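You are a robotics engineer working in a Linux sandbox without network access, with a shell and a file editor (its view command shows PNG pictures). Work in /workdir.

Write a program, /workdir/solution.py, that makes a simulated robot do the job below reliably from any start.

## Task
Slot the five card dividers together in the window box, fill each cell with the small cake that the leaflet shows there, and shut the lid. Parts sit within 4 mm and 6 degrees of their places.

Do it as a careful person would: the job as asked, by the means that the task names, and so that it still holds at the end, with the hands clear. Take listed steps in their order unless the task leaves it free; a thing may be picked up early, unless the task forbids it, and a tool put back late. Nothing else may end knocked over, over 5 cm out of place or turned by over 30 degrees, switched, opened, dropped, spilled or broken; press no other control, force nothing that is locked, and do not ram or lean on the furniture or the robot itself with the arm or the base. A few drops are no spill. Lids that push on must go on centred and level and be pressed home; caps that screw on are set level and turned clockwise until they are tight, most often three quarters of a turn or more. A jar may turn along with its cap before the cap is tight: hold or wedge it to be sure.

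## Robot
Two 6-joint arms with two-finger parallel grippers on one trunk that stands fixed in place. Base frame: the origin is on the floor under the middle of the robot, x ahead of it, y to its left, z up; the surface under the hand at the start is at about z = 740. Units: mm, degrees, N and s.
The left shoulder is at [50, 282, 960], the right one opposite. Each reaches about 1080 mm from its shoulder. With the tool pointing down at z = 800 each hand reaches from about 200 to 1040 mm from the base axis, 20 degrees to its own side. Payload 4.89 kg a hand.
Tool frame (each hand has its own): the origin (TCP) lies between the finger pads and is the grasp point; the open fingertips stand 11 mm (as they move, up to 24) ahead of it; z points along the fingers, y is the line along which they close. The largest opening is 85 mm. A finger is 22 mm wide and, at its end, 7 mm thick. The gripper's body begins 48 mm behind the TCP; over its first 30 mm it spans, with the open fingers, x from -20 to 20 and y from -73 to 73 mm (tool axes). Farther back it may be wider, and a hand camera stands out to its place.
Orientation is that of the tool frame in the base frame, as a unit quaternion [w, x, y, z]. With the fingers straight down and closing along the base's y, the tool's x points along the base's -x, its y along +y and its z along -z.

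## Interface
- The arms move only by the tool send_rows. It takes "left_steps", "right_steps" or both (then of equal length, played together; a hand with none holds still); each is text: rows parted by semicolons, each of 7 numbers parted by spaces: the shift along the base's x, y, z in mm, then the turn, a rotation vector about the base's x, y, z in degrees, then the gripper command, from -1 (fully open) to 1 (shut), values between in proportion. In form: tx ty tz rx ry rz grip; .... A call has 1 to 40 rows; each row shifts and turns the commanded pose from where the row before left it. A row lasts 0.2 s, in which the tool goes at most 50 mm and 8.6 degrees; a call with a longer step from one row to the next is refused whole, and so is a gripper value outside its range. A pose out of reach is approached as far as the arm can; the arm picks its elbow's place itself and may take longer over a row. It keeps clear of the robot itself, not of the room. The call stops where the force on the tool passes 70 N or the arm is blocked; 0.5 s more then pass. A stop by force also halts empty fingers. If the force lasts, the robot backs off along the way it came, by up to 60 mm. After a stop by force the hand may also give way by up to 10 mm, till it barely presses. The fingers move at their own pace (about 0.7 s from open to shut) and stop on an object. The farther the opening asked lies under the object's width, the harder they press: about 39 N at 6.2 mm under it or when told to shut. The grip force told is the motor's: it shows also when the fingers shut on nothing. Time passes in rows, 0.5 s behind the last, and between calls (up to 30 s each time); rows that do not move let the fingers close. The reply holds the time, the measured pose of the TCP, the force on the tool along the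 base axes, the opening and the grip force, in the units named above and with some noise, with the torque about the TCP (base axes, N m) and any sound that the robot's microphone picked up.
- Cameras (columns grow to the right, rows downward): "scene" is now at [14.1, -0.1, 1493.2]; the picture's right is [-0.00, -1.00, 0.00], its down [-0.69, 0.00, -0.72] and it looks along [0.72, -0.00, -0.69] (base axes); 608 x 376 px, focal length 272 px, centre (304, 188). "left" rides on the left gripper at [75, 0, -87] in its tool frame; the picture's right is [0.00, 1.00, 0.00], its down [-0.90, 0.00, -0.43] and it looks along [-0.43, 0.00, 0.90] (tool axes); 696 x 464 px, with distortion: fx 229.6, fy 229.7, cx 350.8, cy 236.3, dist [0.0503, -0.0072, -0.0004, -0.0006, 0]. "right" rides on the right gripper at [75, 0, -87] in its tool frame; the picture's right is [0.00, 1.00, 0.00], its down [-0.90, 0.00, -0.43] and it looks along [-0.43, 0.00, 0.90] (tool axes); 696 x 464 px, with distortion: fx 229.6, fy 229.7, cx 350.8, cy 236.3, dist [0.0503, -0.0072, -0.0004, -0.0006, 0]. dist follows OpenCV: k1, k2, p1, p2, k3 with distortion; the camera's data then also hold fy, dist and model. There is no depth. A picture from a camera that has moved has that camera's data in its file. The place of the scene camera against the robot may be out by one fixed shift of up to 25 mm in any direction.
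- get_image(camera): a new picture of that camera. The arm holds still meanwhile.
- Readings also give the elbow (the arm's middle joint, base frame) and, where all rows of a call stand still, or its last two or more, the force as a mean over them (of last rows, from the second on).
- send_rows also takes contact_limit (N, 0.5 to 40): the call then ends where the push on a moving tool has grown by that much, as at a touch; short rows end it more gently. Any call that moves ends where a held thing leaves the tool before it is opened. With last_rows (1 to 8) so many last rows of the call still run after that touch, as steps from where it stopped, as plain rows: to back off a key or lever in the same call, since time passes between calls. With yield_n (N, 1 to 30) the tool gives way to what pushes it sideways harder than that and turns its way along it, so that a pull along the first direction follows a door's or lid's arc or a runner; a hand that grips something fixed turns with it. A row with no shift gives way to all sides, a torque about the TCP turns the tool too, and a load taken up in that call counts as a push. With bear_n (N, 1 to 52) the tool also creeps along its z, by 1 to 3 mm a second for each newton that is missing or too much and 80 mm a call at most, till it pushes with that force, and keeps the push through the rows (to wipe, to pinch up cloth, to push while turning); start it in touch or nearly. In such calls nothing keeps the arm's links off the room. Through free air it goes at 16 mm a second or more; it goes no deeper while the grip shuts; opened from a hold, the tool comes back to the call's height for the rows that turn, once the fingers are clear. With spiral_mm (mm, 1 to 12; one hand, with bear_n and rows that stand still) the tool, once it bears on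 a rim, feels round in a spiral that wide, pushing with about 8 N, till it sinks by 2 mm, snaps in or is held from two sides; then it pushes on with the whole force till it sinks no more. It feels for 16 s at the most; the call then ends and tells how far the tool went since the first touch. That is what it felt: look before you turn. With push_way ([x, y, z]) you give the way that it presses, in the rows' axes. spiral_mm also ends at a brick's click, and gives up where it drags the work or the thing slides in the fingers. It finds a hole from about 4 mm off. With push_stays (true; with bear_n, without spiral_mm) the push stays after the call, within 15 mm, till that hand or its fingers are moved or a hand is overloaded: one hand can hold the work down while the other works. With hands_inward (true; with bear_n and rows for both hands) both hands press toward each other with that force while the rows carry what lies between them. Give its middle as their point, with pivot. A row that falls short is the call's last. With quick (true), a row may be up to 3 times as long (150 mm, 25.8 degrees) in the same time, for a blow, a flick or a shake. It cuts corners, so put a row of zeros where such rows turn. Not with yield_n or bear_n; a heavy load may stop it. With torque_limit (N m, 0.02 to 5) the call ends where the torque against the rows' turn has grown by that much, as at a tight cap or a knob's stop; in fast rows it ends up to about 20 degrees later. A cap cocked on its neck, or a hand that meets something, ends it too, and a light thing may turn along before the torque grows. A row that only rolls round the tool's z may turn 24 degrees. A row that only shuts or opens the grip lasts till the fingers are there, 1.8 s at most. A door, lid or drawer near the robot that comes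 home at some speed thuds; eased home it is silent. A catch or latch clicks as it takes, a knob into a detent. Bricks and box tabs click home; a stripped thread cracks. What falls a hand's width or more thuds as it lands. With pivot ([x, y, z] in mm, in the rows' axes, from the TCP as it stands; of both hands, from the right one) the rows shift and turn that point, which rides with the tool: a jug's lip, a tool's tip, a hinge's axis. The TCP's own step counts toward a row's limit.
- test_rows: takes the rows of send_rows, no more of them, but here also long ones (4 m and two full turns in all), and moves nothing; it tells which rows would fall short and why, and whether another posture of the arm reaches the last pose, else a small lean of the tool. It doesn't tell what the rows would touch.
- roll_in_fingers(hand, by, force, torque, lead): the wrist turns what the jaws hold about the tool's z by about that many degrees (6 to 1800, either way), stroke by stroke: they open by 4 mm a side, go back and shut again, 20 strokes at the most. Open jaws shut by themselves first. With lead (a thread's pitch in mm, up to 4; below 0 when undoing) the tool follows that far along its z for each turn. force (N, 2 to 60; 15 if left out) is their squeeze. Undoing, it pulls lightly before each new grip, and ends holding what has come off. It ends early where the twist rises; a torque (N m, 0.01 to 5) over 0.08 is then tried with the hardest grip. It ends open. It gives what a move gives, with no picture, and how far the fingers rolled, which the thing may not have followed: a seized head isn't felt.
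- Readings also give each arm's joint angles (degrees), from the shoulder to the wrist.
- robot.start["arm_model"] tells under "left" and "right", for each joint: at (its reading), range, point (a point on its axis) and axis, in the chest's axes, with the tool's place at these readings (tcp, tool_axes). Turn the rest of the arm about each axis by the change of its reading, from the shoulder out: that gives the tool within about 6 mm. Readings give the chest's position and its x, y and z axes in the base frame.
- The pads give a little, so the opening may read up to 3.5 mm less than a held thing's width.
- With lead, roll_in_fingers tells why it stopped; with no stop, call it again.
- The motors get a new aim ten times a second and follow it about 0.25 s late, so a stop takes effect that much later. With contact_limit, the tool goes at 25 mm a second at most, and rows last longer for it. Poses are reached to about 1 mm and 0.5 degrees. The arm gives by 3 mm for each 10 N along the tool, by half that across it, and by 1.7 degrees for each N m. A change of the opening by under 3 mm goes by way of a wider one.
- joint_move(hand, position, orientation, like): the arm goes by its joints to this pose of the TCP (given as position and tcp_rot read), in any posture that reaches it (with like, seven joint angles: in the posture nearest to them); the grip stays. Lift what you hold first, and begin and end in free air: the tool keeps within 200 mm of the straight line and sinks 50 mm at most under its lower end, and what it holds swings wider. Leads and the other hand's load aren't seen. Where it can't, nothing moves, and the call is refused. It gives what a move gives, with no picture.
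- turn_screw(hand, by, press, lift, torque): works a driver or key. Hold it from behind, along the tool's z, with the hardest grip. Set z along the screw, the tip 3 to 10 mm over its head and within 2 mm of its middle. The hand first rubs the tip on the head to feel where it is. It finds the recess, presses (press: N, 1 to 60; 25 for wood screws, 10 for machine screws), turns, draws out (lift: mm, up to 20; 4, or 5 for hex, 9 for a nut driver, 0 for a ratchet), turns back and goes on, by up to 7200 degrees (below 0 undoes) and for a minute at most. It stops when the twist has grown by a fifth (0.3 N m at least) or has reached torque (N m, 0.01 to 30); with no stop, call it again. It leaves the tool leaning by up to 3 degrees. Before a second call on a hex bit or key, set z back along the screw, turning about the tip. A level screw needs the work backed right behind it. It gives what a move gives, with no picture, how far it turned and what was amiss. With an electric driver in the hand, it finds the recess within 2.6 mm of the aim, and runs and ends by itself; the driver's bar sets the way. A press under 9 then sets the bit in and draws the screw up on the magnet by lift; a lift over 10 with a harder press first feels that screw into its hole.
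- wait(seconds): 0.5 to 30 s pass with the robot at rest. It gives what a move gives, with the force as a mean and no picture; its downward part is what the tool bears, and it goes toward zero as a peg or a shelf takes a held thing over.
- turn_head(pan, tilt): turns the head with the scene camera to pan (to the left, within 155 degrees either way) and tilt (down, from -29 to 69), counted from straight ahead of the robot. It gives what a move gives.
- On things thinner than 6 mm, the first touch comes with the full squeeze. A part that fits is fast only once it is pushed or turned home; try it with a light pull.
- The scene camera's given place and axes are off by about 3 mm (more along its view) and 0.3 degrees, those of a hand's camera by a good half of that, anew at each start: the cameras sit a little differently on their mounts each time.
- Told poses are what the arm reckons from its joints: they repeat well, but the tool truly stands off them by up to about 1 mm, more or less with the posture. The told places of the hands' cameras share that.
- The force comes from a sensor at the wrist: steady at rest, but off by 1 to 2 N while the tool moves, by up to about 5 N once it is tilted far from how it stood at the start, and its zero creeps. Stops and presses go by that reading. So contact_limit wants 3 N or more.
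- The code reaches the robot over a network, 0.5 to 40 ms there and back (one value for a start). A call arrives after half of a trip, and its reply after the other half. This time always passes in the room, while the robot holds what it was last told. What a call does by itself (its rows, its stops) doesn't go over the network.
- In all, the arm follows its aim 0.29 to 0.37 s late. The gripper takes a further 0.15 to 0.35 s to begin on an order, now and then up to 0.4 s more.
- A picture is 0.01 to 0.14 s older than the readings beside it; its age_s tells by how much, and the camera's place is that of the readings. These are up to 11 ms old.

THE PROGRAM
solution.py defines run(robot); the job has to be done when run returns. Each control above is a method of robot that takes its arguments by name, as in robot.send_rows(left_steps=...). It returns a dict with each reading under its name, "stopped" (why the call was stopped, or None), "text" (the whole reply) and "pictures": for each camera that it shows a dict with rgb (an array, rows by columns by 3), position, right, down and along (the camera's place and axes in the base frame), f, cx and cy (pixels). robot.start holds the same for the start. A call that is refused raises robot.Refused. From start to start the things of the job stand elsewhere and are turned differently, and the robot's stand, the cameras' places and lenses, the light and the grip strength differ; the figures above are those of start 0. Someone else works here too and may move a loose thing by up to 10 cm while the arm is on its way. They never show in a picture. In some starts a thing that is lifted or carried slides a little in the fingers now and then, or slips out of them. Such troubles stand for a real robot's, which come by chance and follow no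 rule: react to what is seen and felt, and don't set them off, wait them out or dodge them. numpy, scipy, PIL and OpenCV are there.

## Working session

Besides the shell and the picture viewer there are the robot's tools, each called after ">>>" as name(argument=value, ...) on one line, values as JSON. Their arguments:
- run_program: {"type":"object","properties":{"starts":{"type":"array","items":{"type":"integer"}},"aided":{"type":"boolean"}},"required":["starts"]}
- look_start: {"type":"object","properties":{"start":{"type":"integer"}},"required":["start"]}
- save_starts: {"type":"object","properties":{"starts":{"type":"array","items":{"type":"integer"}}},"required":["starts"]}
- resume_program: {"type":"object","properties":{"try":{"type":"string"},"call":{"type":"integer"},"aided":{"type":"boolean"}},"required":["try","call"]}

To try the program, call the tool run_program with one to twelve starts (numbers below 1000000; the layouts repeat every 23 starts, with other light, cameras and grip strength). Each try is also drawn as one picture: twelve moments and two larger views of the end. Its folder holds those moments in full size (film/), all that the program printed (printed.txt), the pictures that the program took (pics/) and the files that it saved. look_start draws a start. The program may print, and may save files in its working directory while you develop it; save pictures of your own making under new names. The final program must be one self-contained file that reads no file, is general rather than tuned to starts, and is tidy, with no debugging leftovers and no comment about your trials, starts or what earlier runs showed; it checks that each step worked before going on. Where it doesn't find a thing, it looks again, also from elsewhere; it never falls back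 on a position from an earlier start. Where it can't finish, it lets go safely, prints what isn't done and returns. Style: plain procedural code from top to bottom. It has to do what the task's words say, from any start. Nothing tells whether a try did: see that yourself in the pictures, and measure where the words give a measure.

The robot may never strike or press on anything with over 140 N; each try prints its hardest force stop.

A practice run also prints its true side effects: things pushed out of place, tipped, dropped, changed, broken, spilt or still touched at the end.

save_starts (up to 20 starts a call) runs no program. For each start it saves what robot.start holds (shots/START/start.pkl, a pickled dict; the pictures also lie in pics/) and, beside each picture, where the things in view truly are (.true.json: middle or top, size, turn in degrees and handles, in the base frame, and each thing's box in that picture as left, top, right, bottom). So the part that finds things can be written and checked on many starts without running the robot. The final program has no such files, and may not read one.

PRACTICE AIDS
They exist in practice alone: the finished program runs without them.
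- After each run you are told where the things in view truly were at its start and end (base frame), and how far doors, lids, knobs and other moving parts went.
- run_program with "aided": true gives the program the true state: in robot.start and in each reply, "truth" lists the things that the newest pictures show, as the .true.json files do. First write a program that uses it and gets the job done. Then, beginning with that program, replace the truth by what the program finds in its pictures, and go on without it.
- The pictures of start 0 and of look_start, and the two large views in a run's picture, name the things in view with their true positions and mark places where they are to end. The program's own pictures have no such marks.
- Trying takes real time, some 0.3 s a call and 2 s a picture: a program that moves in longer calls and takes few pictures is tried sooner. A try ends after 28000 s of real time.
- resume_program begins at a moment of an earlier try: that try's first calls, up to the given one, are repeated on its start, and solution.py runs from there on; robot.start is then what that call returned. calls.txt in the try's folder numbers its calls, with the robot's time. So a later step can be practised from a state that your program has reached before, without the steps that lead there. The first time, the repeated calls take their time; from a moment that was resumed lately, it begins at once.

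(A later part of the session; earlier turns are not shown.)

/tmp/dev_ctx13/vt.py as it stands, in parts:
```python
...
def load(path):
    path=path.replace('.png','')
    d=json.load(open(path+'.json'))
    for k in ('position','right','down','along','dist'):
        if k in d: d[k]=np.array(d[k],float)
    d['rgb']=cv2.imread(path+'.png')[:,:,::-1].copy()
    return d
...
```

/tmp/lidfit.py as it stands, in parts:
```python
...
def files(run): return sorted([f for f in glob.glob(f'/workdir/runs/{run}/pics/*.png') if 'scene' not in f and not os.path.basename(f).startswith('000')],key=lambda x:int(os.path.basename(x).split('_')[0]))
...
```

```bash
cd /workdir && cat /tmp/lidfit.py; cat > /tmp/l.py <<'E'
exec(open('/tmp/lidfit.py').read())
import json
N=lambda f:int(os.path.basename(f).split('_')[0])
run=sys.argv[1]
F=files(run); C=[l.split() for l in open('runs/%s/calls.txt'%run)]
G=[i for i,c in enumerate(C) if c[3]=='get_image']
t0,t1=float(sys.argv[2]),float(sys.argv[3])
for k,(f,g) in enumerate(zip(F,G)):
    t=float(C[g][1])
    if t0<=t<=t1:
        j=json.load(open(f[:-4]+'.json')); nx=G[k+1] if k+1<len(G) else len(C)
        print(os.path.basename(f),'call',C[g][0],t,np.round(j['position']),np.round(j['along'],2),' '.join('%.1f'%(float(C[k][1])-float(C[k-1][1])) for k in range(g+1,nx)))
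E
python3 /tmp/l.py 067_start271 900 1500
```

```text
import sys; sys.path.insert(0,'/workdir/dev')
from off import *
import os,json
def pic_view(path):
    d=vt.load(path); hand='left' if 'left' in path else 'right'
    # tool from camera
    Rc=np.array([d['right'],d['down'],d['along']]).T
    Ct=np.array([[0,1,0],[-0.903,0,-0.43],[-0.43,0,0.903]]).T
    axes=Rc@np.linalg.inv(Ct); place=d['position']-axes@np.array([75,0,-87.])
    return make_view(hand,d,(place,axes),85.0)
def files(run): return sorted([f for f in glob.glob(f'/workdir/runs/{run}/pics/*.png') if 'scene' not in f and not os.path.basename(f).startswith('000')],key=lambda x:int(os.path.basename(x).split('_')[0]))
def prep(run):
    fresh(); state.update(cards=[],cakes=[]); F=files(run); S=[pic_view(f) for f in F[:8]]
    for h in SIDE: calibrate_camera(h,[v for v in S if v['hand']==h])
    return F,S
def lid_scores(views,box,angles):
    out=[]
    for a in angles:
        x=np.linspace(-130,130,14)[:,None]
        bar=lid_point(x,np.array([120.0,124.0,128.0,111.0]),0.0,a)
        out.append(share(views,'lid',to_world(box,bar)).mean(0)@(1,1,1,-3)/3.0)
    return np.array(out)
626_left.png call 577 908.8 [753. 144. 936.] [ 0.52 -0.02 -0.85] 1.6 2.8 1.3 1.3 1.4 0.9
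633_left.png call 584 918.1 [756. 143. 937.] [ 0.52 -0.03 -0.86] 4.3 1.1 4.0 0.9
639_right.png call 589 928.4 [ 744. -316.  931.] [ 0.52 -0.   -0.85] 1.6 1.0
642_right.png call 592 931.0 [ 748. -318.  892.] [ 0.52  0.   -0.85] 1.4 1.3 1.0 0.9 1.3 5.9 1.0
650_right.png call 600 943.8 [692. 146. 938.] [ 0.52 -0.02 -0.85] 1.6 2.8 1.3 1.3 1.4 0.9
657_right.png call 607 953.1 [690. 146. 937.] [ 0.52 -0.02 -0.85] 4.9 3.8 0.9
661_left.png call 611 962.7 [529.  37. 943.] [ 0.52  0.   -0.85] 1.6 1.0
664_left.png call 614 965.3 [534.  37. 902.] [ 0.52  0.   -0.85] 1.4 1.3 1.0 0.9 1.3 3.4 0.9
672_left.png call 622 975.5 [750.  83. 935.] [ 0.52 -0.02 -0.85] 1.7 2.7 1.3 1.4 1.3 0.9
680_left.png call 629 984.9 [753.  83. 936.] [ 0.52 -0.03 -0.86] 2.4 0.9
683_left.png call 632 988.2 [548. -62. 942.] [ 0.52  0.   -0.85] 1.6 1.0
686_left.png call 635 990.8 [552. -61. 903.] [ 0.52 -0.01 -0.85] 1.4 1.3 1.0 0.9 1.3 4.1 0.9
694_left.png call 643 1001.8 [690.  85. 936.] [ 0.52 -0.02 -0.85] 1.6 2.7 1.1 1.4 1.3 0.9
701_left.png call 650 1010.9 [689.  84. 935.] [ 0.53 -0.02 -0.85] 2.8 0.9
704_left.png call 653 1014.7 [734. 403. 943.] [ 0.52 -0.   -0.86] 1.5 1.0
707_left.png call 656 1017.2 [737. 402. 902.] [ 0.52  0.   -0.85] 1.4 1.3 1.0 0.9 1.3 5.4 1.0
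716_left.png call 664 1029.5 [749.  22. 937.] [ 0.52 -0.02 -0.85] 1.6 2.7 1.4 1.3 1.5 0.9
723_left.png call 671 1039.0 [750.  22. 936.] [ 0.52 -0.02 -0.85] 3.6 0.9
726_left.png call 674 1043.6 [614. 485. 930.] [ 0.52 -0.   -0.85] 1.5 1.0
729_left.png call 677 1046.1 [619. 484. 891.] [ 0.52  0.   -0.85] 1.4 2.2 0.9 1.0 0.9 1.3 5.4 1.0
738_left.png call 686 1060.2 [688.  26. 937.] [ 0.52 -0.02 -0.85] 1.6 2.7 1.2 1.3 1.3 1.0
745_left.png call 693 1069.3 [687.  26. 936.] [ 0.52 -0.03 -0.86] 4.5 4.3 0.9
749_right.png call 697 1079.0 [ 852. -205.  944.] [ 0.37 -0.37 -0.85] 1.6 1.0
752_right.png call 700 1081.6 [ 854. -206.  905.] [ 0.37 -0.37 -0.85] 1.4 1.3 0.9 1.0 1.3 4.0 1.0
761_right.png call 708 1092.5 [774.  24. 937.] [ 0.36 -0.38 -0.85] 1.6 2.7 1.4 1.3 1.4 0.9
768_right.png call 715 1101.8 [772.  25. 937.] [ 0.35 -0.39 -0.85] 4.1 0.9
771_right.png call 718 1106.9 [ 746. -225.  932.] [-0.26 -0.45 -0.85] 1.6 0.9
774_right.png call 721 1109.4 [ 742. -225.  892.] [-0.26 -0.46 -0.85] 1.4 1.3 1.0 0.9 1.3 3.4 1.0
782_right.png call 729 1119.7 [832.  22. 937.] [-0.38 -0.36 -0.85] 1.0 1.0 0.9 0.9 1.2 1.9 5.1 3.2 0.9
792_left.png call 739 1135.8 [ 651.  380. 1082.] [ 0.58 -0.   -0.81] 1.8 0.9
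795_left.png call 742 1138.6 [ 801.  380. 1083.] [ 0.58 -0.   -0.81] 2.3 1.0
799_left.png call 745 1141.9 [ 790.  121. 1082.] [ 0.58 -0.   -0.81] 1.8 0.9
802_left.png call 748 1144.6 [ 650.  120. 1082.] [ 0.58  0.   -0.81] 3.6 1.1 3.2 0.9
807_right.png call 753 1153.4 [ 651. -379. 1084.] [ 0.58 -0.   -0.82] 1.8 0.9
810_right.png call 756 1156.1 [ 801. -379. 1084.] [ 0.58 -0.   -0.82] 2.4 0.9
813_right.png call 759 1159.4 [ 791. -119. 1084.] [ 0.58 -0.   -0.82] 1.8 0.9
816_right.png call 762 1162.2 [ 652. -118. 1084.] [ 0.58 -0.   -0.82] 6.8 4.1 0.9
820_left.png call 766 1174.1 [809. 170. 976.] [ 0.16  0.09 -0.98] 1.5 1.0
823_left.png call 769 1176.6 [806.  80. 976.] [ 0.16  0.09 -0.98] 2.0 0.9
826_left.png call 772 1179.5 [802. -10. 976.] [ 0.09  0.16 -0.98] 1.8 0.9
829_left.png call 775 1182.3 [ 806.   81. 1015.] [ 0.1   0.16 -0.98] 3.1 1.0
832_left.png call 778 1186.4 [659.  80. 962.] [ 0.77  0.   -0.64] 3.7 1.0
835_left.png call 781 1191.1 [806. 229. 962.] [ 0.   -0.77 -0.64] 6.6 3.5 0.9
840_right.png call 785 1202.1 [ 678. -200.  994.] [ 0.18 -0.   -0.98] 2.2 0.9
843_right.png call 788 1205.3 [ 536. -199.  944.] [ 0.77 -0.   -0.64] 3.7 1.0
846_right.png call 791 1210.0 [679. -58. 944.] [-0.   -0.77 -0.64] 4.9 4.7 1.0
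850_left.png call 795 1220.6 [ 660. -187.  951.] [ 0.01  0.02 -1.  ] 1.6 0.9
853_left.png call 798 1223.1 [ 656. -203.  916.] [ 0.02  0.02 -1.  ] 2.4 2.3 0.9 1.0 2.0 1.0 0.9 0.9 1.3 2.0 0.9 4.0 0.9
867_left.png call 812 1243.6 [ 650.  380. 1082.] [ 0.58 -0.   -0.81] 1.8 0.9
870_left.png call 815 1246.3 [ 801.  380. 1083.] [ 0.57 -0.   -0.82] 2.4 0.9
873_left.png call 818 1249.7 [ 791.  120. 1082.] [ 0.58  0.   -0.81] 1.7 0.9
876_left.png call 821 1252.4 [ 651.  121. 1083.] [ 0.58 -0.01 -0.82] 3.5 3.2 0.9
880_right.png call 825 1260.0 [ 651. -378. 1084.] [ 0.58 -0.01 -0.82] 1.8 0.9
883_right.png call 828 1262.8 [ 801. -379. 1084.] [ 0.58  0.   -0.82] 2.3 1.0
887_right.png call 831 1266.1 [ 791. -119. 1084.] [ 0.58  0.   -0.81] 1.7 1.0
890_right.png call 834 1268.8 [ 651. -119. 1084.] [ 0.58  0.   -0.81] 7.1 3.1 1.0
894_left.png call 838 1280.0 [ 635.  434. 1067.] [ 0.37  0.21 -0.9 ] 2.0 0.9
897_left.png call 841 1282.9 [ 789.  417. 1027.] [ 0.67  0.39 -0.64] 2.8 0.9
900_left.png call 844 1286.6 [ 839.  304. 1027.] [ 0.67 -0.39 -0.64] 2.2 0.9
903_left.png call 847 1289.8 [ 820.   88. 1027.] [ 0.59 -0.5  -0.64] 1.9 1.0
906_left.png call 850 1292.7 [ 678.   92. 1060.] [ 0.25 -0.44 -0.86] 2.7 1.0
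909_left.png call 853 1296.4 [ 605.  250. 1067.] [ 0.43  0.   -0.9 ] 3.2 3.1 0.9
913_right.png call 857 1303.7 [ 634. -432. 1069.] [ 0.37 -0.21 -0.91] 2.1 0.9
916_right.png call 860 1306.7 [ 789. -416. 1028.] [ 0.67 -0.39 -0.63] 2.8 0.9
919_right.png call 863 1310.5 [ 839. -301. 1028.] [ 0.67  0.38 -0.64] 2.1 0.9
922_right.png call 866 1313.6 [ 820.  -86. 1028.] [ 0.59  0.5  -0.64] 1.9 1.0
925_right.png call 869 1316.5 [ 678.  -90. 1062.] [ 0.25  0.43 -0.86] 2.7 1.0
928_right.png call 872 1320.2 [ 605. -249. 1067.] [ 0.43  0.   -0.9 ] 10.0 4.1 0.9
933_left.png call 876 1335.3 [804. 169. 977.] [ 0.18 -0.   -0.98] 1.9 1.0
936_left.png call 879 1338.2 [799.  77. 976.] [ 0.16  0.1  -0.98] 4.4 4.3 0.9
940_right.png call 883 1347.9 [794. -10. 978.] [ 0.09 -0.16 -0.98] 4.6 4.1 1.0
944_left.png call 887 1357.6 [ 798.   80. 1016.] [ 0.16  0.09 -0.98] 2.6 0.9
947_left.png call 890 1361.1 [651.  78. 962.] [ 0.77 -0.   -0.64] 3.8 0.9
950_left.png call 893 1365.8 [799. 226. 962.] [ 0.   -0.77 -0.64] 7.0 3.6 0.9
954_right.png call 897 1377.3 [ 660. -200.  997.] [ 0.18  0.   -0.98] 2.2 0.9
957_right.png call 900 1380.5 [ 520. -200.  946.] [ 0.77 -0.   -0.64] 3.7 1.0
960_right.png call 903 1385.2 [660. -59. 946.] [ 0.   -0.77 -0.64] 10.1 1.1 1.0
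964_right.png call 907 1397.4 [ 636. -194.  957.] [-0.02  0.01 -1.  ] 1.6 0.9
967_right.png call 910 1399.9 [ 653. -195.  920.] [-0.02  0.01 -1.  ] 1.4 1.4 0.9 0.9 1.4 4.5 1.3 1.9 1.4 1.9 5.4 0.9
981_right.png call 923 1423.2 [ 709. -396.  984.] [ 0.18  0.   -0.98] 2.2 0.9
984_right.png call 926 1426.3 [ 567. -395.  931.] [ 0.77  0.   -0.64] 3.8 0.9
987_right.png call 929 1431.1 [ 708. -254.  932.] [-0.   -0.77 -0.64] 1.5 0.9 3.9 3.1 1.0
993_left.png call 935 1441.5 [ 652.  380. 1083.] [ 0.58  0.   -0.82] 1.7 1.0
996_left.png call 938 1444.2 [ 800.  380. 1082.] [ 0.58 -0.   -0.81] 2.4 0.9
999_left.png call 941 1447.5 [ 791.  121. 1082.] [ 0.58 -0.   -0.81] 1.8 0.9
1002_left.png call 944 1450.2 [ 651.  120. 1083.] [ 0.58  0.   -0.82] 3.6 3.1 1.0
1006_right.png call 948 1457.9 [ 651. -379. 1084.] [ 0.58 -0.   -0.81] 1.8 0.9
1009_right.png call 951 1460.6 [ 801. -379. 1083.] [ 0.58  0.   -0.81] 2.4 0.9
1012_right.png call 954 1463.9 [ 791. -118. 1084.] [ 0.58 -0.   -0.81] 1.8 0.9
1015_right.png call 957 1466.6 [ 651. -119. 1084.] [ 0.58 -0.   -0.82] 7.1 3.2 0.9
1019_left.png call 961 1477.8 [ 635.  434. 1068.] [ 0.37  0.21 -0.9 ] 2.0 0.9
1023_left.png call 964 1480.8 [ 789.  418. 1027.] [ 0.67  0.38 -0.64] 2.7 1.0
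1026_left.png call 967 1484.5 [ 839.  303. 1027.] [ 0.67 -0.38 -0.64] 2.2 0.9
1029_left.png call 970 1487.6 [ 819.   88. 1027.] [ 0.59 -0.5  -0.64] 2.0 0.9
1032_left.png call 973 1490.5 [ 679.   92. 1059.] [ 0.25 -0.44 -0.86] 2.8 0.9
1035_left.png call 976 1494.3 [ 605.  250. 1067.] [ 0.43  0.   -0.9 ] 3.1 3.2 0.9
```

```bash
cd /workdir && cat > /tmp/m.py <<'E'
import sys,glob,cv2,numpy as np
run=sys.argv[1]; ims=[]
for n in sys.argv[2:]:
    f=glob.glob('/workdir/runs/%s/pics/%s_*.png'%(run,n))[0]
    im=cv2.imread(f)[80:400,140:560].copy(); cv2.putText(im,n,(5,20),0,0.7,(0,255,255),2); ims.append(im)
while len(ims)%4: ims.append(ims[0]*0)
cv2.imwrite('/workdir/pics/a.png',np.vstack([np.hstack(ims[i:i+4]) for i in range(0,len(ims),4)]))
E
python3 /tmp/m.py 067_start271 771 774 782 840 843 846 850 853 954 957 960 964 967 981 984 987
```

```text
(no output)
```

View /workdir/pics/a.png

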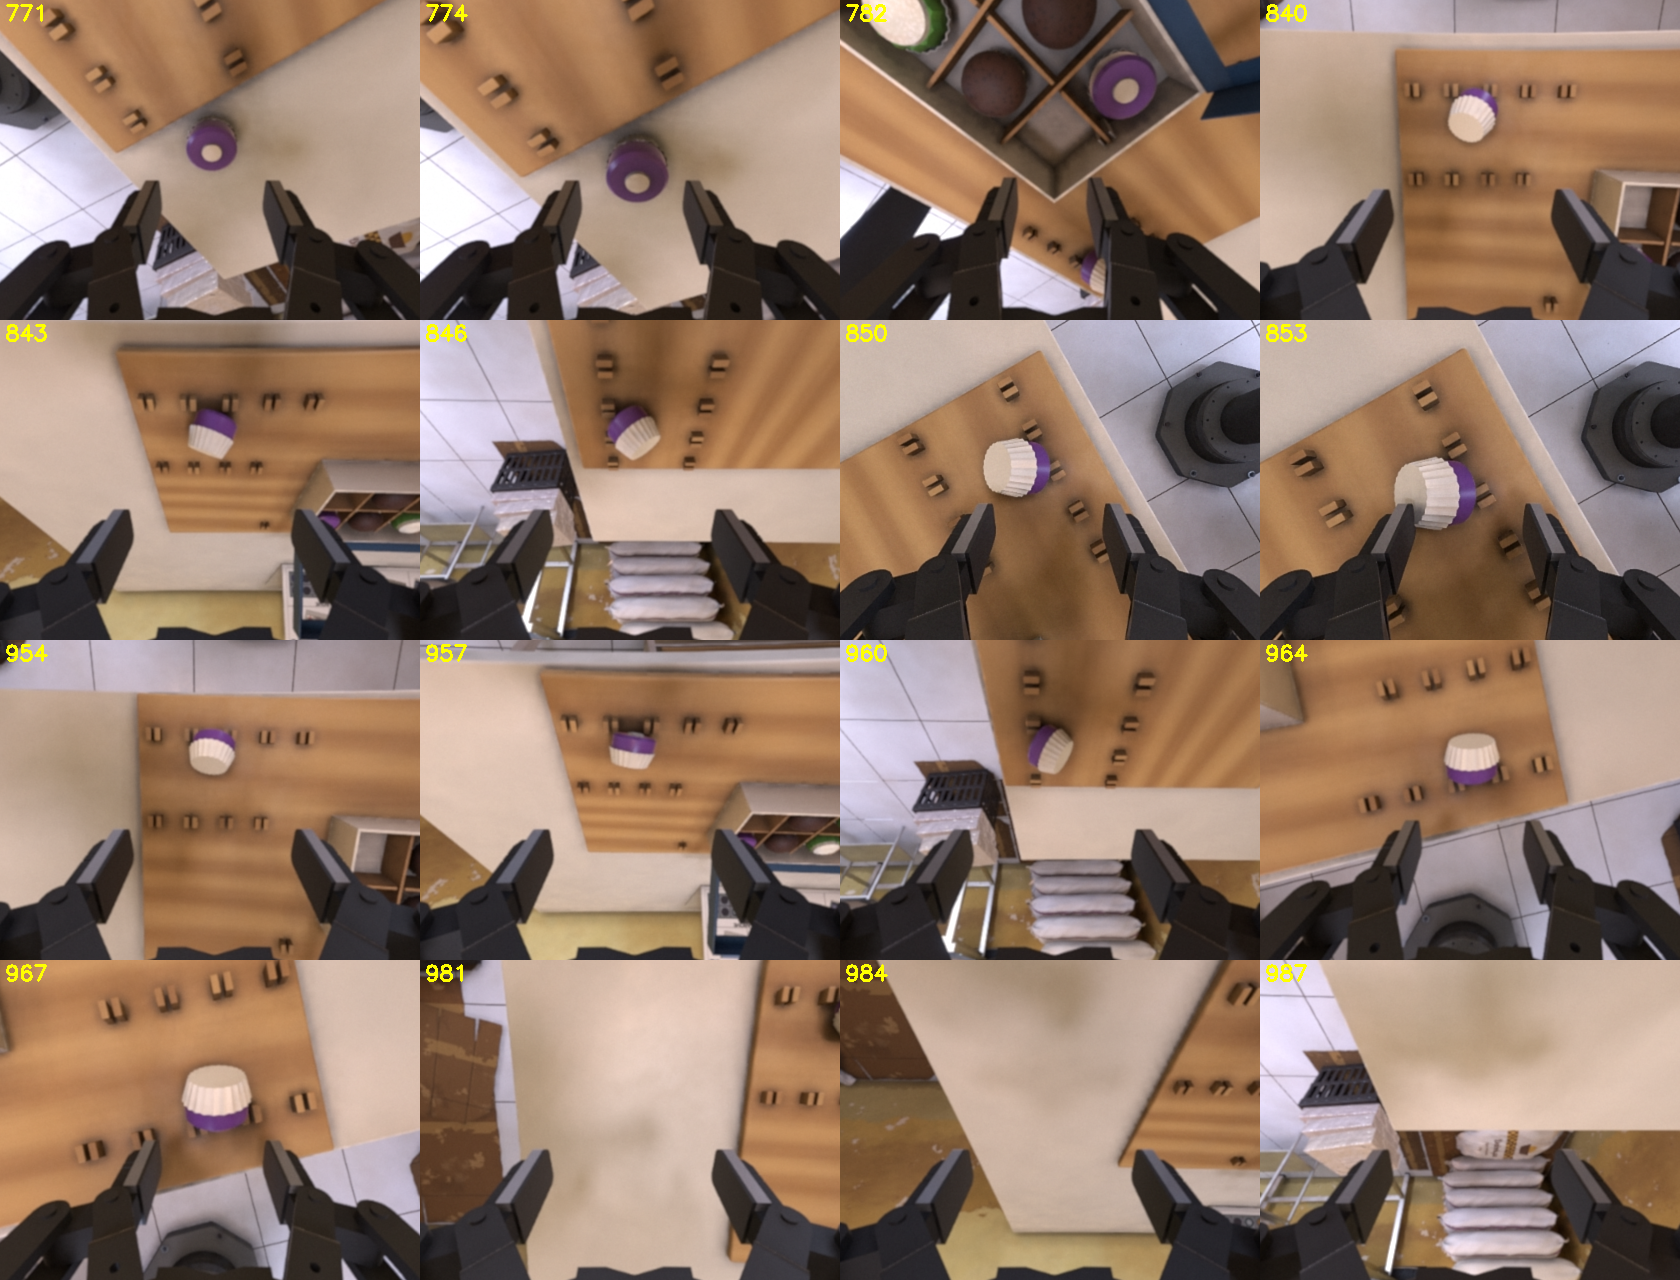

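```bash
cd /workdir && cat dev/off.py; cat dev/p6_cakes.py
```

```text
# offline harness: loads the parts and recorded runs
import sys,glob,pickle,time
sys.path.insert(0,'/workdir/dev')
import vt
from vt import save,stack
exec(''.join(open(p).read() for p in sorted(glob.glob('/workdir/dev/p[0-9]*.py'))))
np.set_printoptions(suppress=True, precision=2, linewidth=200)
RUNS=['010_start5','010_start15','010_start17']+['013_start%d'%i for i in (23,24,29,30,37,43,45)]
def fresh():
    state.clear(); state.update(white={},mount={h:np.zeros(3) for h in SIDE},lid=LID_OPEN,load={h:None for h in SIDE})
def load_run(run):
    D=vt.records(run); T={}
    for d in D:
        for t in d['truth'] or []: T.setdefault((t['name'],tuple(np.round(np.array(t['centre'])/3))),t)
    return D,list(T.values())
def view_of(d): return make_view(d['hand'],d['cam'],d['meas'],d['width'])
def tbox(T):
    b=[t for t in T if t['name']=='window box'][0]; return np.array([*b['centre'][:2],b['yaw']])
def tcakes(T): return [t for t in T if t['name'].split()[0] in KINDS]
def u8(x): return np.clip(x,0,255).astype(np.uint8)

def prepared(run):
    fresh(); D,T=load_run(run); S=[]
    for h in SIDE:
        vs=[view_of(d) for d in D if d['hand']==h and d['tag']=='survey']; calibrate_camera(h,vs); S+=vs
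    return D,T,S
PAL={'steamed':(255,0,160),'sesame':(255,190,0),'coconut':(0,220,0),'chocolate':(255,0,0),'yam':(150,0,255),'lid':(0,90,255),'board':(70,60,30),'card':(0,170,170),'white':(90,90,90)}
def classes(v): return u8(sum(colour(v,k)[...,None]*np.array(c) for k,c in PAL.items()))

def restore(run,n):
    """state and view at picture call n of a logged run"""
    D=vt.records(run); d=[d for d in D if d['n']==n][0]
    state.clear(); state.update(pickle.loads(d['state'])); [c.setdefault('rack',c['frame']) for c in state['cards']]; return d,view_of(d)
def overlay(v,pts,col=(255,0,0),im=None,k=2):
    im=cv2.resize(u8(v['rgb']),None,fx=k,fy=k,interpolation=cv2.INTER_CUBIC) if im is None else im
    for p in project(v,np.reshape(pts,(-1,3))): cv2.circle(im,(int((p[0]+.5)*k),int((p[1]+.5)*k)),0,col,-1)
    return im


# ---------------------------------------------------------------- finding the cakes

CUP = ((0.0, 17.0, 0), (18.0, 22.2, 0))
SHAPES = {  # height over the base, radius, and whether the stretch below has the cake's own colour
    "steamed": CUP + ((18, 20.5, 0), (27, 20.5, 1), (33, 18.5, 1), (36, 14, 1), (36.1, 5, 1), (37, 0, 0)),
    "sesame": CUP + ((18, 19.5, 0), (25, 18.6, 1), (31, 15.4, 1), (36, 10.5, 1), (37.5, 6, 1), (38, 0, 1)),
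    "coconut": CUP + ((18, 20, 0), (22, 20, 1), (29, 17.5, 1), (32.5, 16, 1), (38, 12, 0)),
    "chocolate": CUP + ((18, 20, 0), (22, 20.5, 1), (30, 18.5, 1), (35, 14.5, 1), (37.5, 6, 1), (38, 0, 1)),
    "yam": CUP + ((18, 18.5, 0), (32, 20, 1), (35, 18, 1), (36.5, 8, 1), (38, 7, 0))}
PATCH, PATCH_PITCH = 128, 0.6


def cross_axes(axis):
    """Rows: two unit vectors square to the axis, and the axis."""
    first = np.cross(axis, (1.0, 0.0, 0.0) if abs(axis[0]) < 0.8 else UP)
    first /= np.linalg.norm(first)
    return np.array([first, np.cross(axis, first), axis])


def leaned(lean):
    """The upward axis, tipped by the length of lean (degrees) toward its direction."""
    return Rotation.from_rotvec((-lean[1], lean[0], 0.0), degrees=True).apply(UP)


def tilt_of(cake):
    return float(np.degrees(np.arccos(np.clip(cake["axis"][2], -1.0, 1.0))))


def screens(but):
    """The things that can hide a cake whose middle is at but."""
    blocks = [thing for thing in obstacles(("table", "box", "lid")) if np.linalg.norm(thing[0] - but) > 15.0]
    return blocks + [(middle, axes, half + 1.0) for middle, axes, half in box_blocks()]


def patch_of(view, kind, middle, blocks):
    """The view's surroundings of a cake, drawn square to the line of sight: where its colour is, and what counts."""
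    distance = np.linalg.norm(middle - view["place"])
    axes = cross_axes((middle - view["place"]) / distance)
    steps = (np.arange(PATCH) - PATCH / 2) * PATCH_PITCH
    points = middle + steps[None, :, None] * axes[0] + steps[:, None, None] * axes[1]
    pixels = project(view, points)
    weight = sample(view["free"] * (1.0 - colour(view, "lid")), pixels)
    for centre, turn, half in blocks:
        if np.linalg.norm(np.maximum(abs((middle - centre) @ turn) - half, 0)) < 130.0:
            start, way = (view["place"] - centre) @ turn, (points - view["place"]) @ turn + 1e-6
            low, high = (-half - start) / way, (half - start) / way
            enters, leaves = np.minimum(low, high).max(-1), np.maximum(low, high).min(-1)
            weight[(enters < leaves) & (enters < 1.0 - 5.0 / distance)] = 0.0
    weight *= (200.0 / max(distance, 130.0)) ** 2
    seen = weight * sample(colour(view, kind), pixels) * (steps[None, :] ** 2 + steps[:, None] ** 2 < 36.0 ** 2)
    return {"place": view["place"], "axes": axes, "scale": distance / PATCH_PITCH, "weight": weight, "seen": seen,
            "total": seen.sum()}


def overlap(patches, kind, middle, axis):
    """How well a cake that stands so covers its colour in the patches (0 to 1)."""
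    shape = np.array(SHAPES[kind])
    heights = shape[:, 0] - CAKE_HEIGHT / 2
    rings = middle + heights[:, None, None] * axis + shape[:, 1, None, None] * (RING @ cross_axes(axis))
    both, either = 0.0, 150.0
    for patch in patches:
        local = (rings - patch["place"]) @ patch["axes"].T
        pixels = np.int32((local[..., :2] / local[..., 2:] * patch["scale"] + PATCH / 2) * 16)
        drawn = np.zeros((PATCH, PATCH), np.float32)
        level = (patch["place"] - middle) @ axis
        for index in np.argsort(-abs((heights[1:] + heights[:-1]) / 2 - level)):
            hull = cv2.convexHull(pixels[index:index + 2].reshape(-1, 2))
            cv2.fillConvexPoly(drawn, hull, shape[index + 1, 2], cv2.LINE_8, 4)
        common = np.vdot(drawn, patch["seen"])
        both, either = both + common, either + np.vdot(drawn, patch["weight"]) + patch["total"] - common
    return both / either


def nearest_views(views, point, count):
    shown = facing(views, point, 450.0)
    return sorted(shown, key=lambda view: np.linalg.norm(view["place"] - point))[:count]


def fit_colour(views, cake, search):
    """The place and axis near the cake's that explain its colour best; with search, it may lie in any way."""
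    blocks, kind = screens(cake["middle"]), cake["kind"]
    patches = [patch_of(view, kind, cake["middle"], blocks) for view in views]

    def score(values):
        return overlap(patches, kind, values[:3], leaned(values[3:]))

    way = cake["axis"][:2] / max(np.linalg.norm(cake["axis"][:2]), 1e-6)
    starts = [np.array([*cake["middle"], *(tilt_of(cake) * way)])]
    best = climb(score, starts[0], (4, 4, 4, 12, 12), 2, 0.05)
    if search and (score(best) < 0.8 or np.linalg.norm(best[3:]) > 35.0):
        height = cake["middle"][2] + 2.0 if in_box(cake["middle"], 8.0) else TABLE_Z + 21.0
        for tilt in (76.0, 137.0):
            for way in RING[::3, :2]:
                lean = tilt * way
                place = climb(lambda place: score(np.array([*place, height, *lean])),
                              cake["middle"][:2] - 9.0 * leaned(lean)[:2], (5, 5), 1, 0.3)
                starts.append(np.array([*place, height, *lean]))
        starts = sorted(starts[1:], key=score)[-2:]
        best = max([best] + [climb(score, start, (3, 3, 3, 12, 12), 2, 0.05) for start in starts], key=score)
    return dict(cake, middle=best[:3], axis=leaned(best[3:]), quality=score(best))


def fit_level(views, cake, spread=0.0):
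    """The level shift of the cake, searched so far round, that explains its colour best."""
    blocks, kind = screens(cake["middle"]), cake["kind"]
    patches = [patch_of(view, kind, cake["middle"], blocks) for view in views]

    def score(shift):
        return overlap(patches, kind, cake["middle"] + np.append(shift, 0.0), cake["axis"])

    shift = climb(score, max(np.vstack([(0.0, 0.0), spread * RING[::4, :2]]), key=score), (2.5, 2.5), 2, 0.05)
    return dict(cake, middle=cake["middle"] + np.append(shift, 0.0), quality=score(shift))


def fit_cup(views, middle):
    """A cake that stands on its head, from the bright round bottom of its cup."""
    top = UP * CAKE_HEIGHT / 2
    pairs = np.stack([15.6 * RING, 18.4 * RING], 1) + top

    def steps(place):
        return np.mean([contrast(view, np.append(place, middle[2]) + pairs, 0.1) for view in views], 0)

    def score(place):
        return steps(place).mean()

    shifts = combinations(np.arange(-6, 7, 1.5), np.arange(-6, 7, 1.5), [0])[:, :2]
    middle = np.append(climb(score, max(middle[:2] + shifts, key=score), (1, 1), 1, 0.05), middle[2])
    white = share(views, "white", middle + top + 11.0 * RING).mean()
    return {"kind": None, "middle": middle, "axis": -UP, "where": "table",
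            "quality": np.sort(steps(middle[:2]))[:16].mean() * white}


def ground(point):
    """The height of the board or the table under a point."""
    return BOARD_Z if np.all(abs(to_frame(state["board"], point)[:2]) < BOARD_HALF) else TABLE_Z


def peaks(values, points, least, apart):
    """The raster points at which the values peak, the highest first."""
    tops = np.argwhere((values == ndimage.maximum_filter(values, 9)) & (values > least))
    found = []
    for row, column in sorted(tops, key=lambda top: -values[tuple(top)]):
        if all(np.linalg.norm(points[row, column] - other) > apart for other in found):
            found.append(points[row, column])
    return found


def disc(radius, pitch, size):
    steps = np.arange(-size, size + 1) * pitch
    return np.float32(steps[:, None] ** 2 + steps[None, :] ** 2 <= radius ** 2)


def in_box(point, margin=0.0):
    return "box" in state and np.all(abs(to_frame(state["box"], point)[:2]) < (BOX_X + margin, BOX_Y + margin))


def on_table(views, point, near=None):
    """Whether the views show table or board round this point, and it is not in the box nor far from near."""
    if near is not None and np.linalg.norm((point - near)[:2]) > 75.0:
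        return False
    if outside(to_frame(state["board"], point)[:2], (-200.0, -545.0), (350.0, 545.0)) > 0.0:
        return False
    ring = np.append(point[:2], TABLE_Z + 6) + 40.0 * RING
    plain = share(views, "white", ring) + share(views, "board", ring) + share(views, "card", ring)
    return plain.mean() > 0.6 and not in_box(point, 8.0) and len(facing(views, point, 450.0)) > 0


def apart_from(point, cakes, distance=33.0):
    return all(np.linalg.norm(point[:2] - cake["middle"][:2]) > distance for cake in cakes)


def find_cups(views, cakes, near):
    """Cakes that stand on their heads, away from the given ones."""
    inner, outer = disc(15.0, 1.5, 16) - disc(9.0, 1.5, 16), disc(23.0, 1.5, 16) - disc(19.0, 1.5, 16)
    quarter = np.pad(np.ones((17, 17), np.float32), (0, 16))
    kernel, cups = quarter * (inner / (inner * quarter).sum() - outer / (outer * quarter).sum()), []
    for base in (TABLE_Z, BOARD_Z):
        points = raster(base + CAKE_HEIGHT, 1.5)
        grey = mean_grey(views, points)
        rise = np.min([cv2.filter2D(grey, -1, np.rot90(kernel, count).copy()) for count in range(4)], 0)
        spots = [point for point in peaks(rise * (share(views, "white", points) > 0.7), points, 0.02, 20.0)
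                 if ground(point) == base and apart_from(point, cakes) and on_table(views, point, near)]
        cups += [fit_cup(nearest_views(views, point, 4), point - UP * CAKE_HEIGHT / 2) for point in spots[:8]]
    return [cup for cup in cups if cup["quality"] > 0.27]


def colour_spots(views, kind, height):
    """The points at that height round which the views show the most of a cake's colour, the best first."""
    points, kernel = raster(height, 3.0), disc(18.0, 3.0, 6)
    cover = cv2.filter2D(share(views, kind, points), -1, kernel / kernel.sum())
    return peaks(cover - ndimage.grey_opening(cover, 21), points, 0.07, 36.0)


def fit_spot(views, kind, point, foot):
    """The cake that lies in any way under a spot of its colour, with its foot at about that height."""
    guess = {"kind": kind, "middle": np.append(point[:2], foot + CAKE_HEIGHT / 2), "axis": UP, "where": "table"}
    return fit_colour(nearest_views(views, guess["middle"], 4), guess, True)


def distinct(fits):
    """The best of the fits at each place."""
    cakes = []
    for cake in sorted(fits, key=lambda cake: -cake["quality"]):
        if apart_from(cake["middle"], cakes):
            cakes.append(cake)
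    return cakes


def find_cakes(views, near=None):
    """The cakes that these views show outside the box: all of them, or those near a point."""
    fits = []
    for kind in KINDS:
        spots = [point for point in colour_spots(views, kind, TABLE_Z + 32.0) if on_table(views, point, near)]
        fits += [fit_spot(views, kind, point, ground(point)) for point in spots[:4]]
    fits = [cake for cake in fits if cake["quality"] > 0.52 and tilt_of(cake) < 158.0
            and TABLE_Z + 10 < cake["middle"][2] < BOARD_Z + 30 and on_table(views, cake["middle"])]
    return distinct(fits + find_cups(views, fits, near))


def fit_upturned(views, place):
    """A cake that lies in the box near this place with its cup up, from the cup's bright outline."""
    def scores(shifts, lean):
        axis, total = leaned(lean), 0.0
        ring = RING @ cross_axes(axis)
        cup = np.vstack([(height - CAKE_HEIGHT / 2) * axis + radius * ring for height, radius, _ in CUP])
        for view in views:
            pixels = project(view, place + np.pad(shifts, ((0, 0), (0, 1)))[:, None] + cup)
            for part, weight in ((pixels, 0.6), (pixels[:, :len(RING)], 0.4)):
                rim = np.take_along_axis(part, (part @ RING[:, :2].T).argmax(1)[..., None], 1)
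                step = sample(view["grey"], rim - 2.0 * RING[:, :2]) - sample(view["grey"], rim + 2.0 * RING[:, :2])
                total = total + weight * (step / (abs(step) + 0.1) * sample(view["free"], rim)).mean(1)
        return total / len(views)

    shifts, leans = combinations(*[np.arange(-16.0, 17.0, 2.0)] * 2), [*(137.0 * RING[::2, :2]), (180.0, 0.0)]
    table = np.array([scores(shifts, lean) for lean in leans])
    row, column = np.unravel_index(table.argmax(), table.shape)
    best = climb(lambda values: scores(values[None, :2], values[2:])[0], [*shifts[column], *leans[row]], (1, 1, 8, 8))
    return {"kind": None, "middle": place + np.append(best[:2], 0.0), "axis": leaned(best[2:]),
            "quality": scores(best[None, :2], best[2:])[0]}


def find_strays(views):
    """The cakes that these views show in the box or on top of it, beyond those that are known."""
    known, found = cakes_at("table", "cell"), []
    for kind in KINDS:
        same, fits = [cake for cake in known if cake["kind"] == kind], []
        for foot in (FLOOR_Z, FLOOR_Z + 34.0) if len(same) < 2 else ():
            spots = [point for point in colour_spots(views, kind, foot + 32.0) if in_box(point, 8.0)]
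            fits += [fit_spot(views, kind, point, foot) for point in spots[:4] if apart_from(point, same)]
        fits = [fit for fit in fits if fit["quality"] > 0.4 and in_box(fit["middle"], 8.0)
                and all(np.linalg.norm(fit["middle"] - cake["middle"]) > 28.0 for cake in known)]
        found += distinct(fits)[:2 - len(same)]
    if len(known + found) < len(CELLS):
        places = [place for place in to_world(state["box"], CELLS) + 2.0 * UP if apart_from(place, known + found)]
        fits = [fit_upturned(nearest_views(views, place, 4), place) for place in places]
        found += distinct(fit for fit in fits if fit["quality"] > 0.47 and apart_from(fit["middle"], known + found))
    return [dict(cake, where="astray") for cake in found[:len(CELLS) - len(known)]]
```

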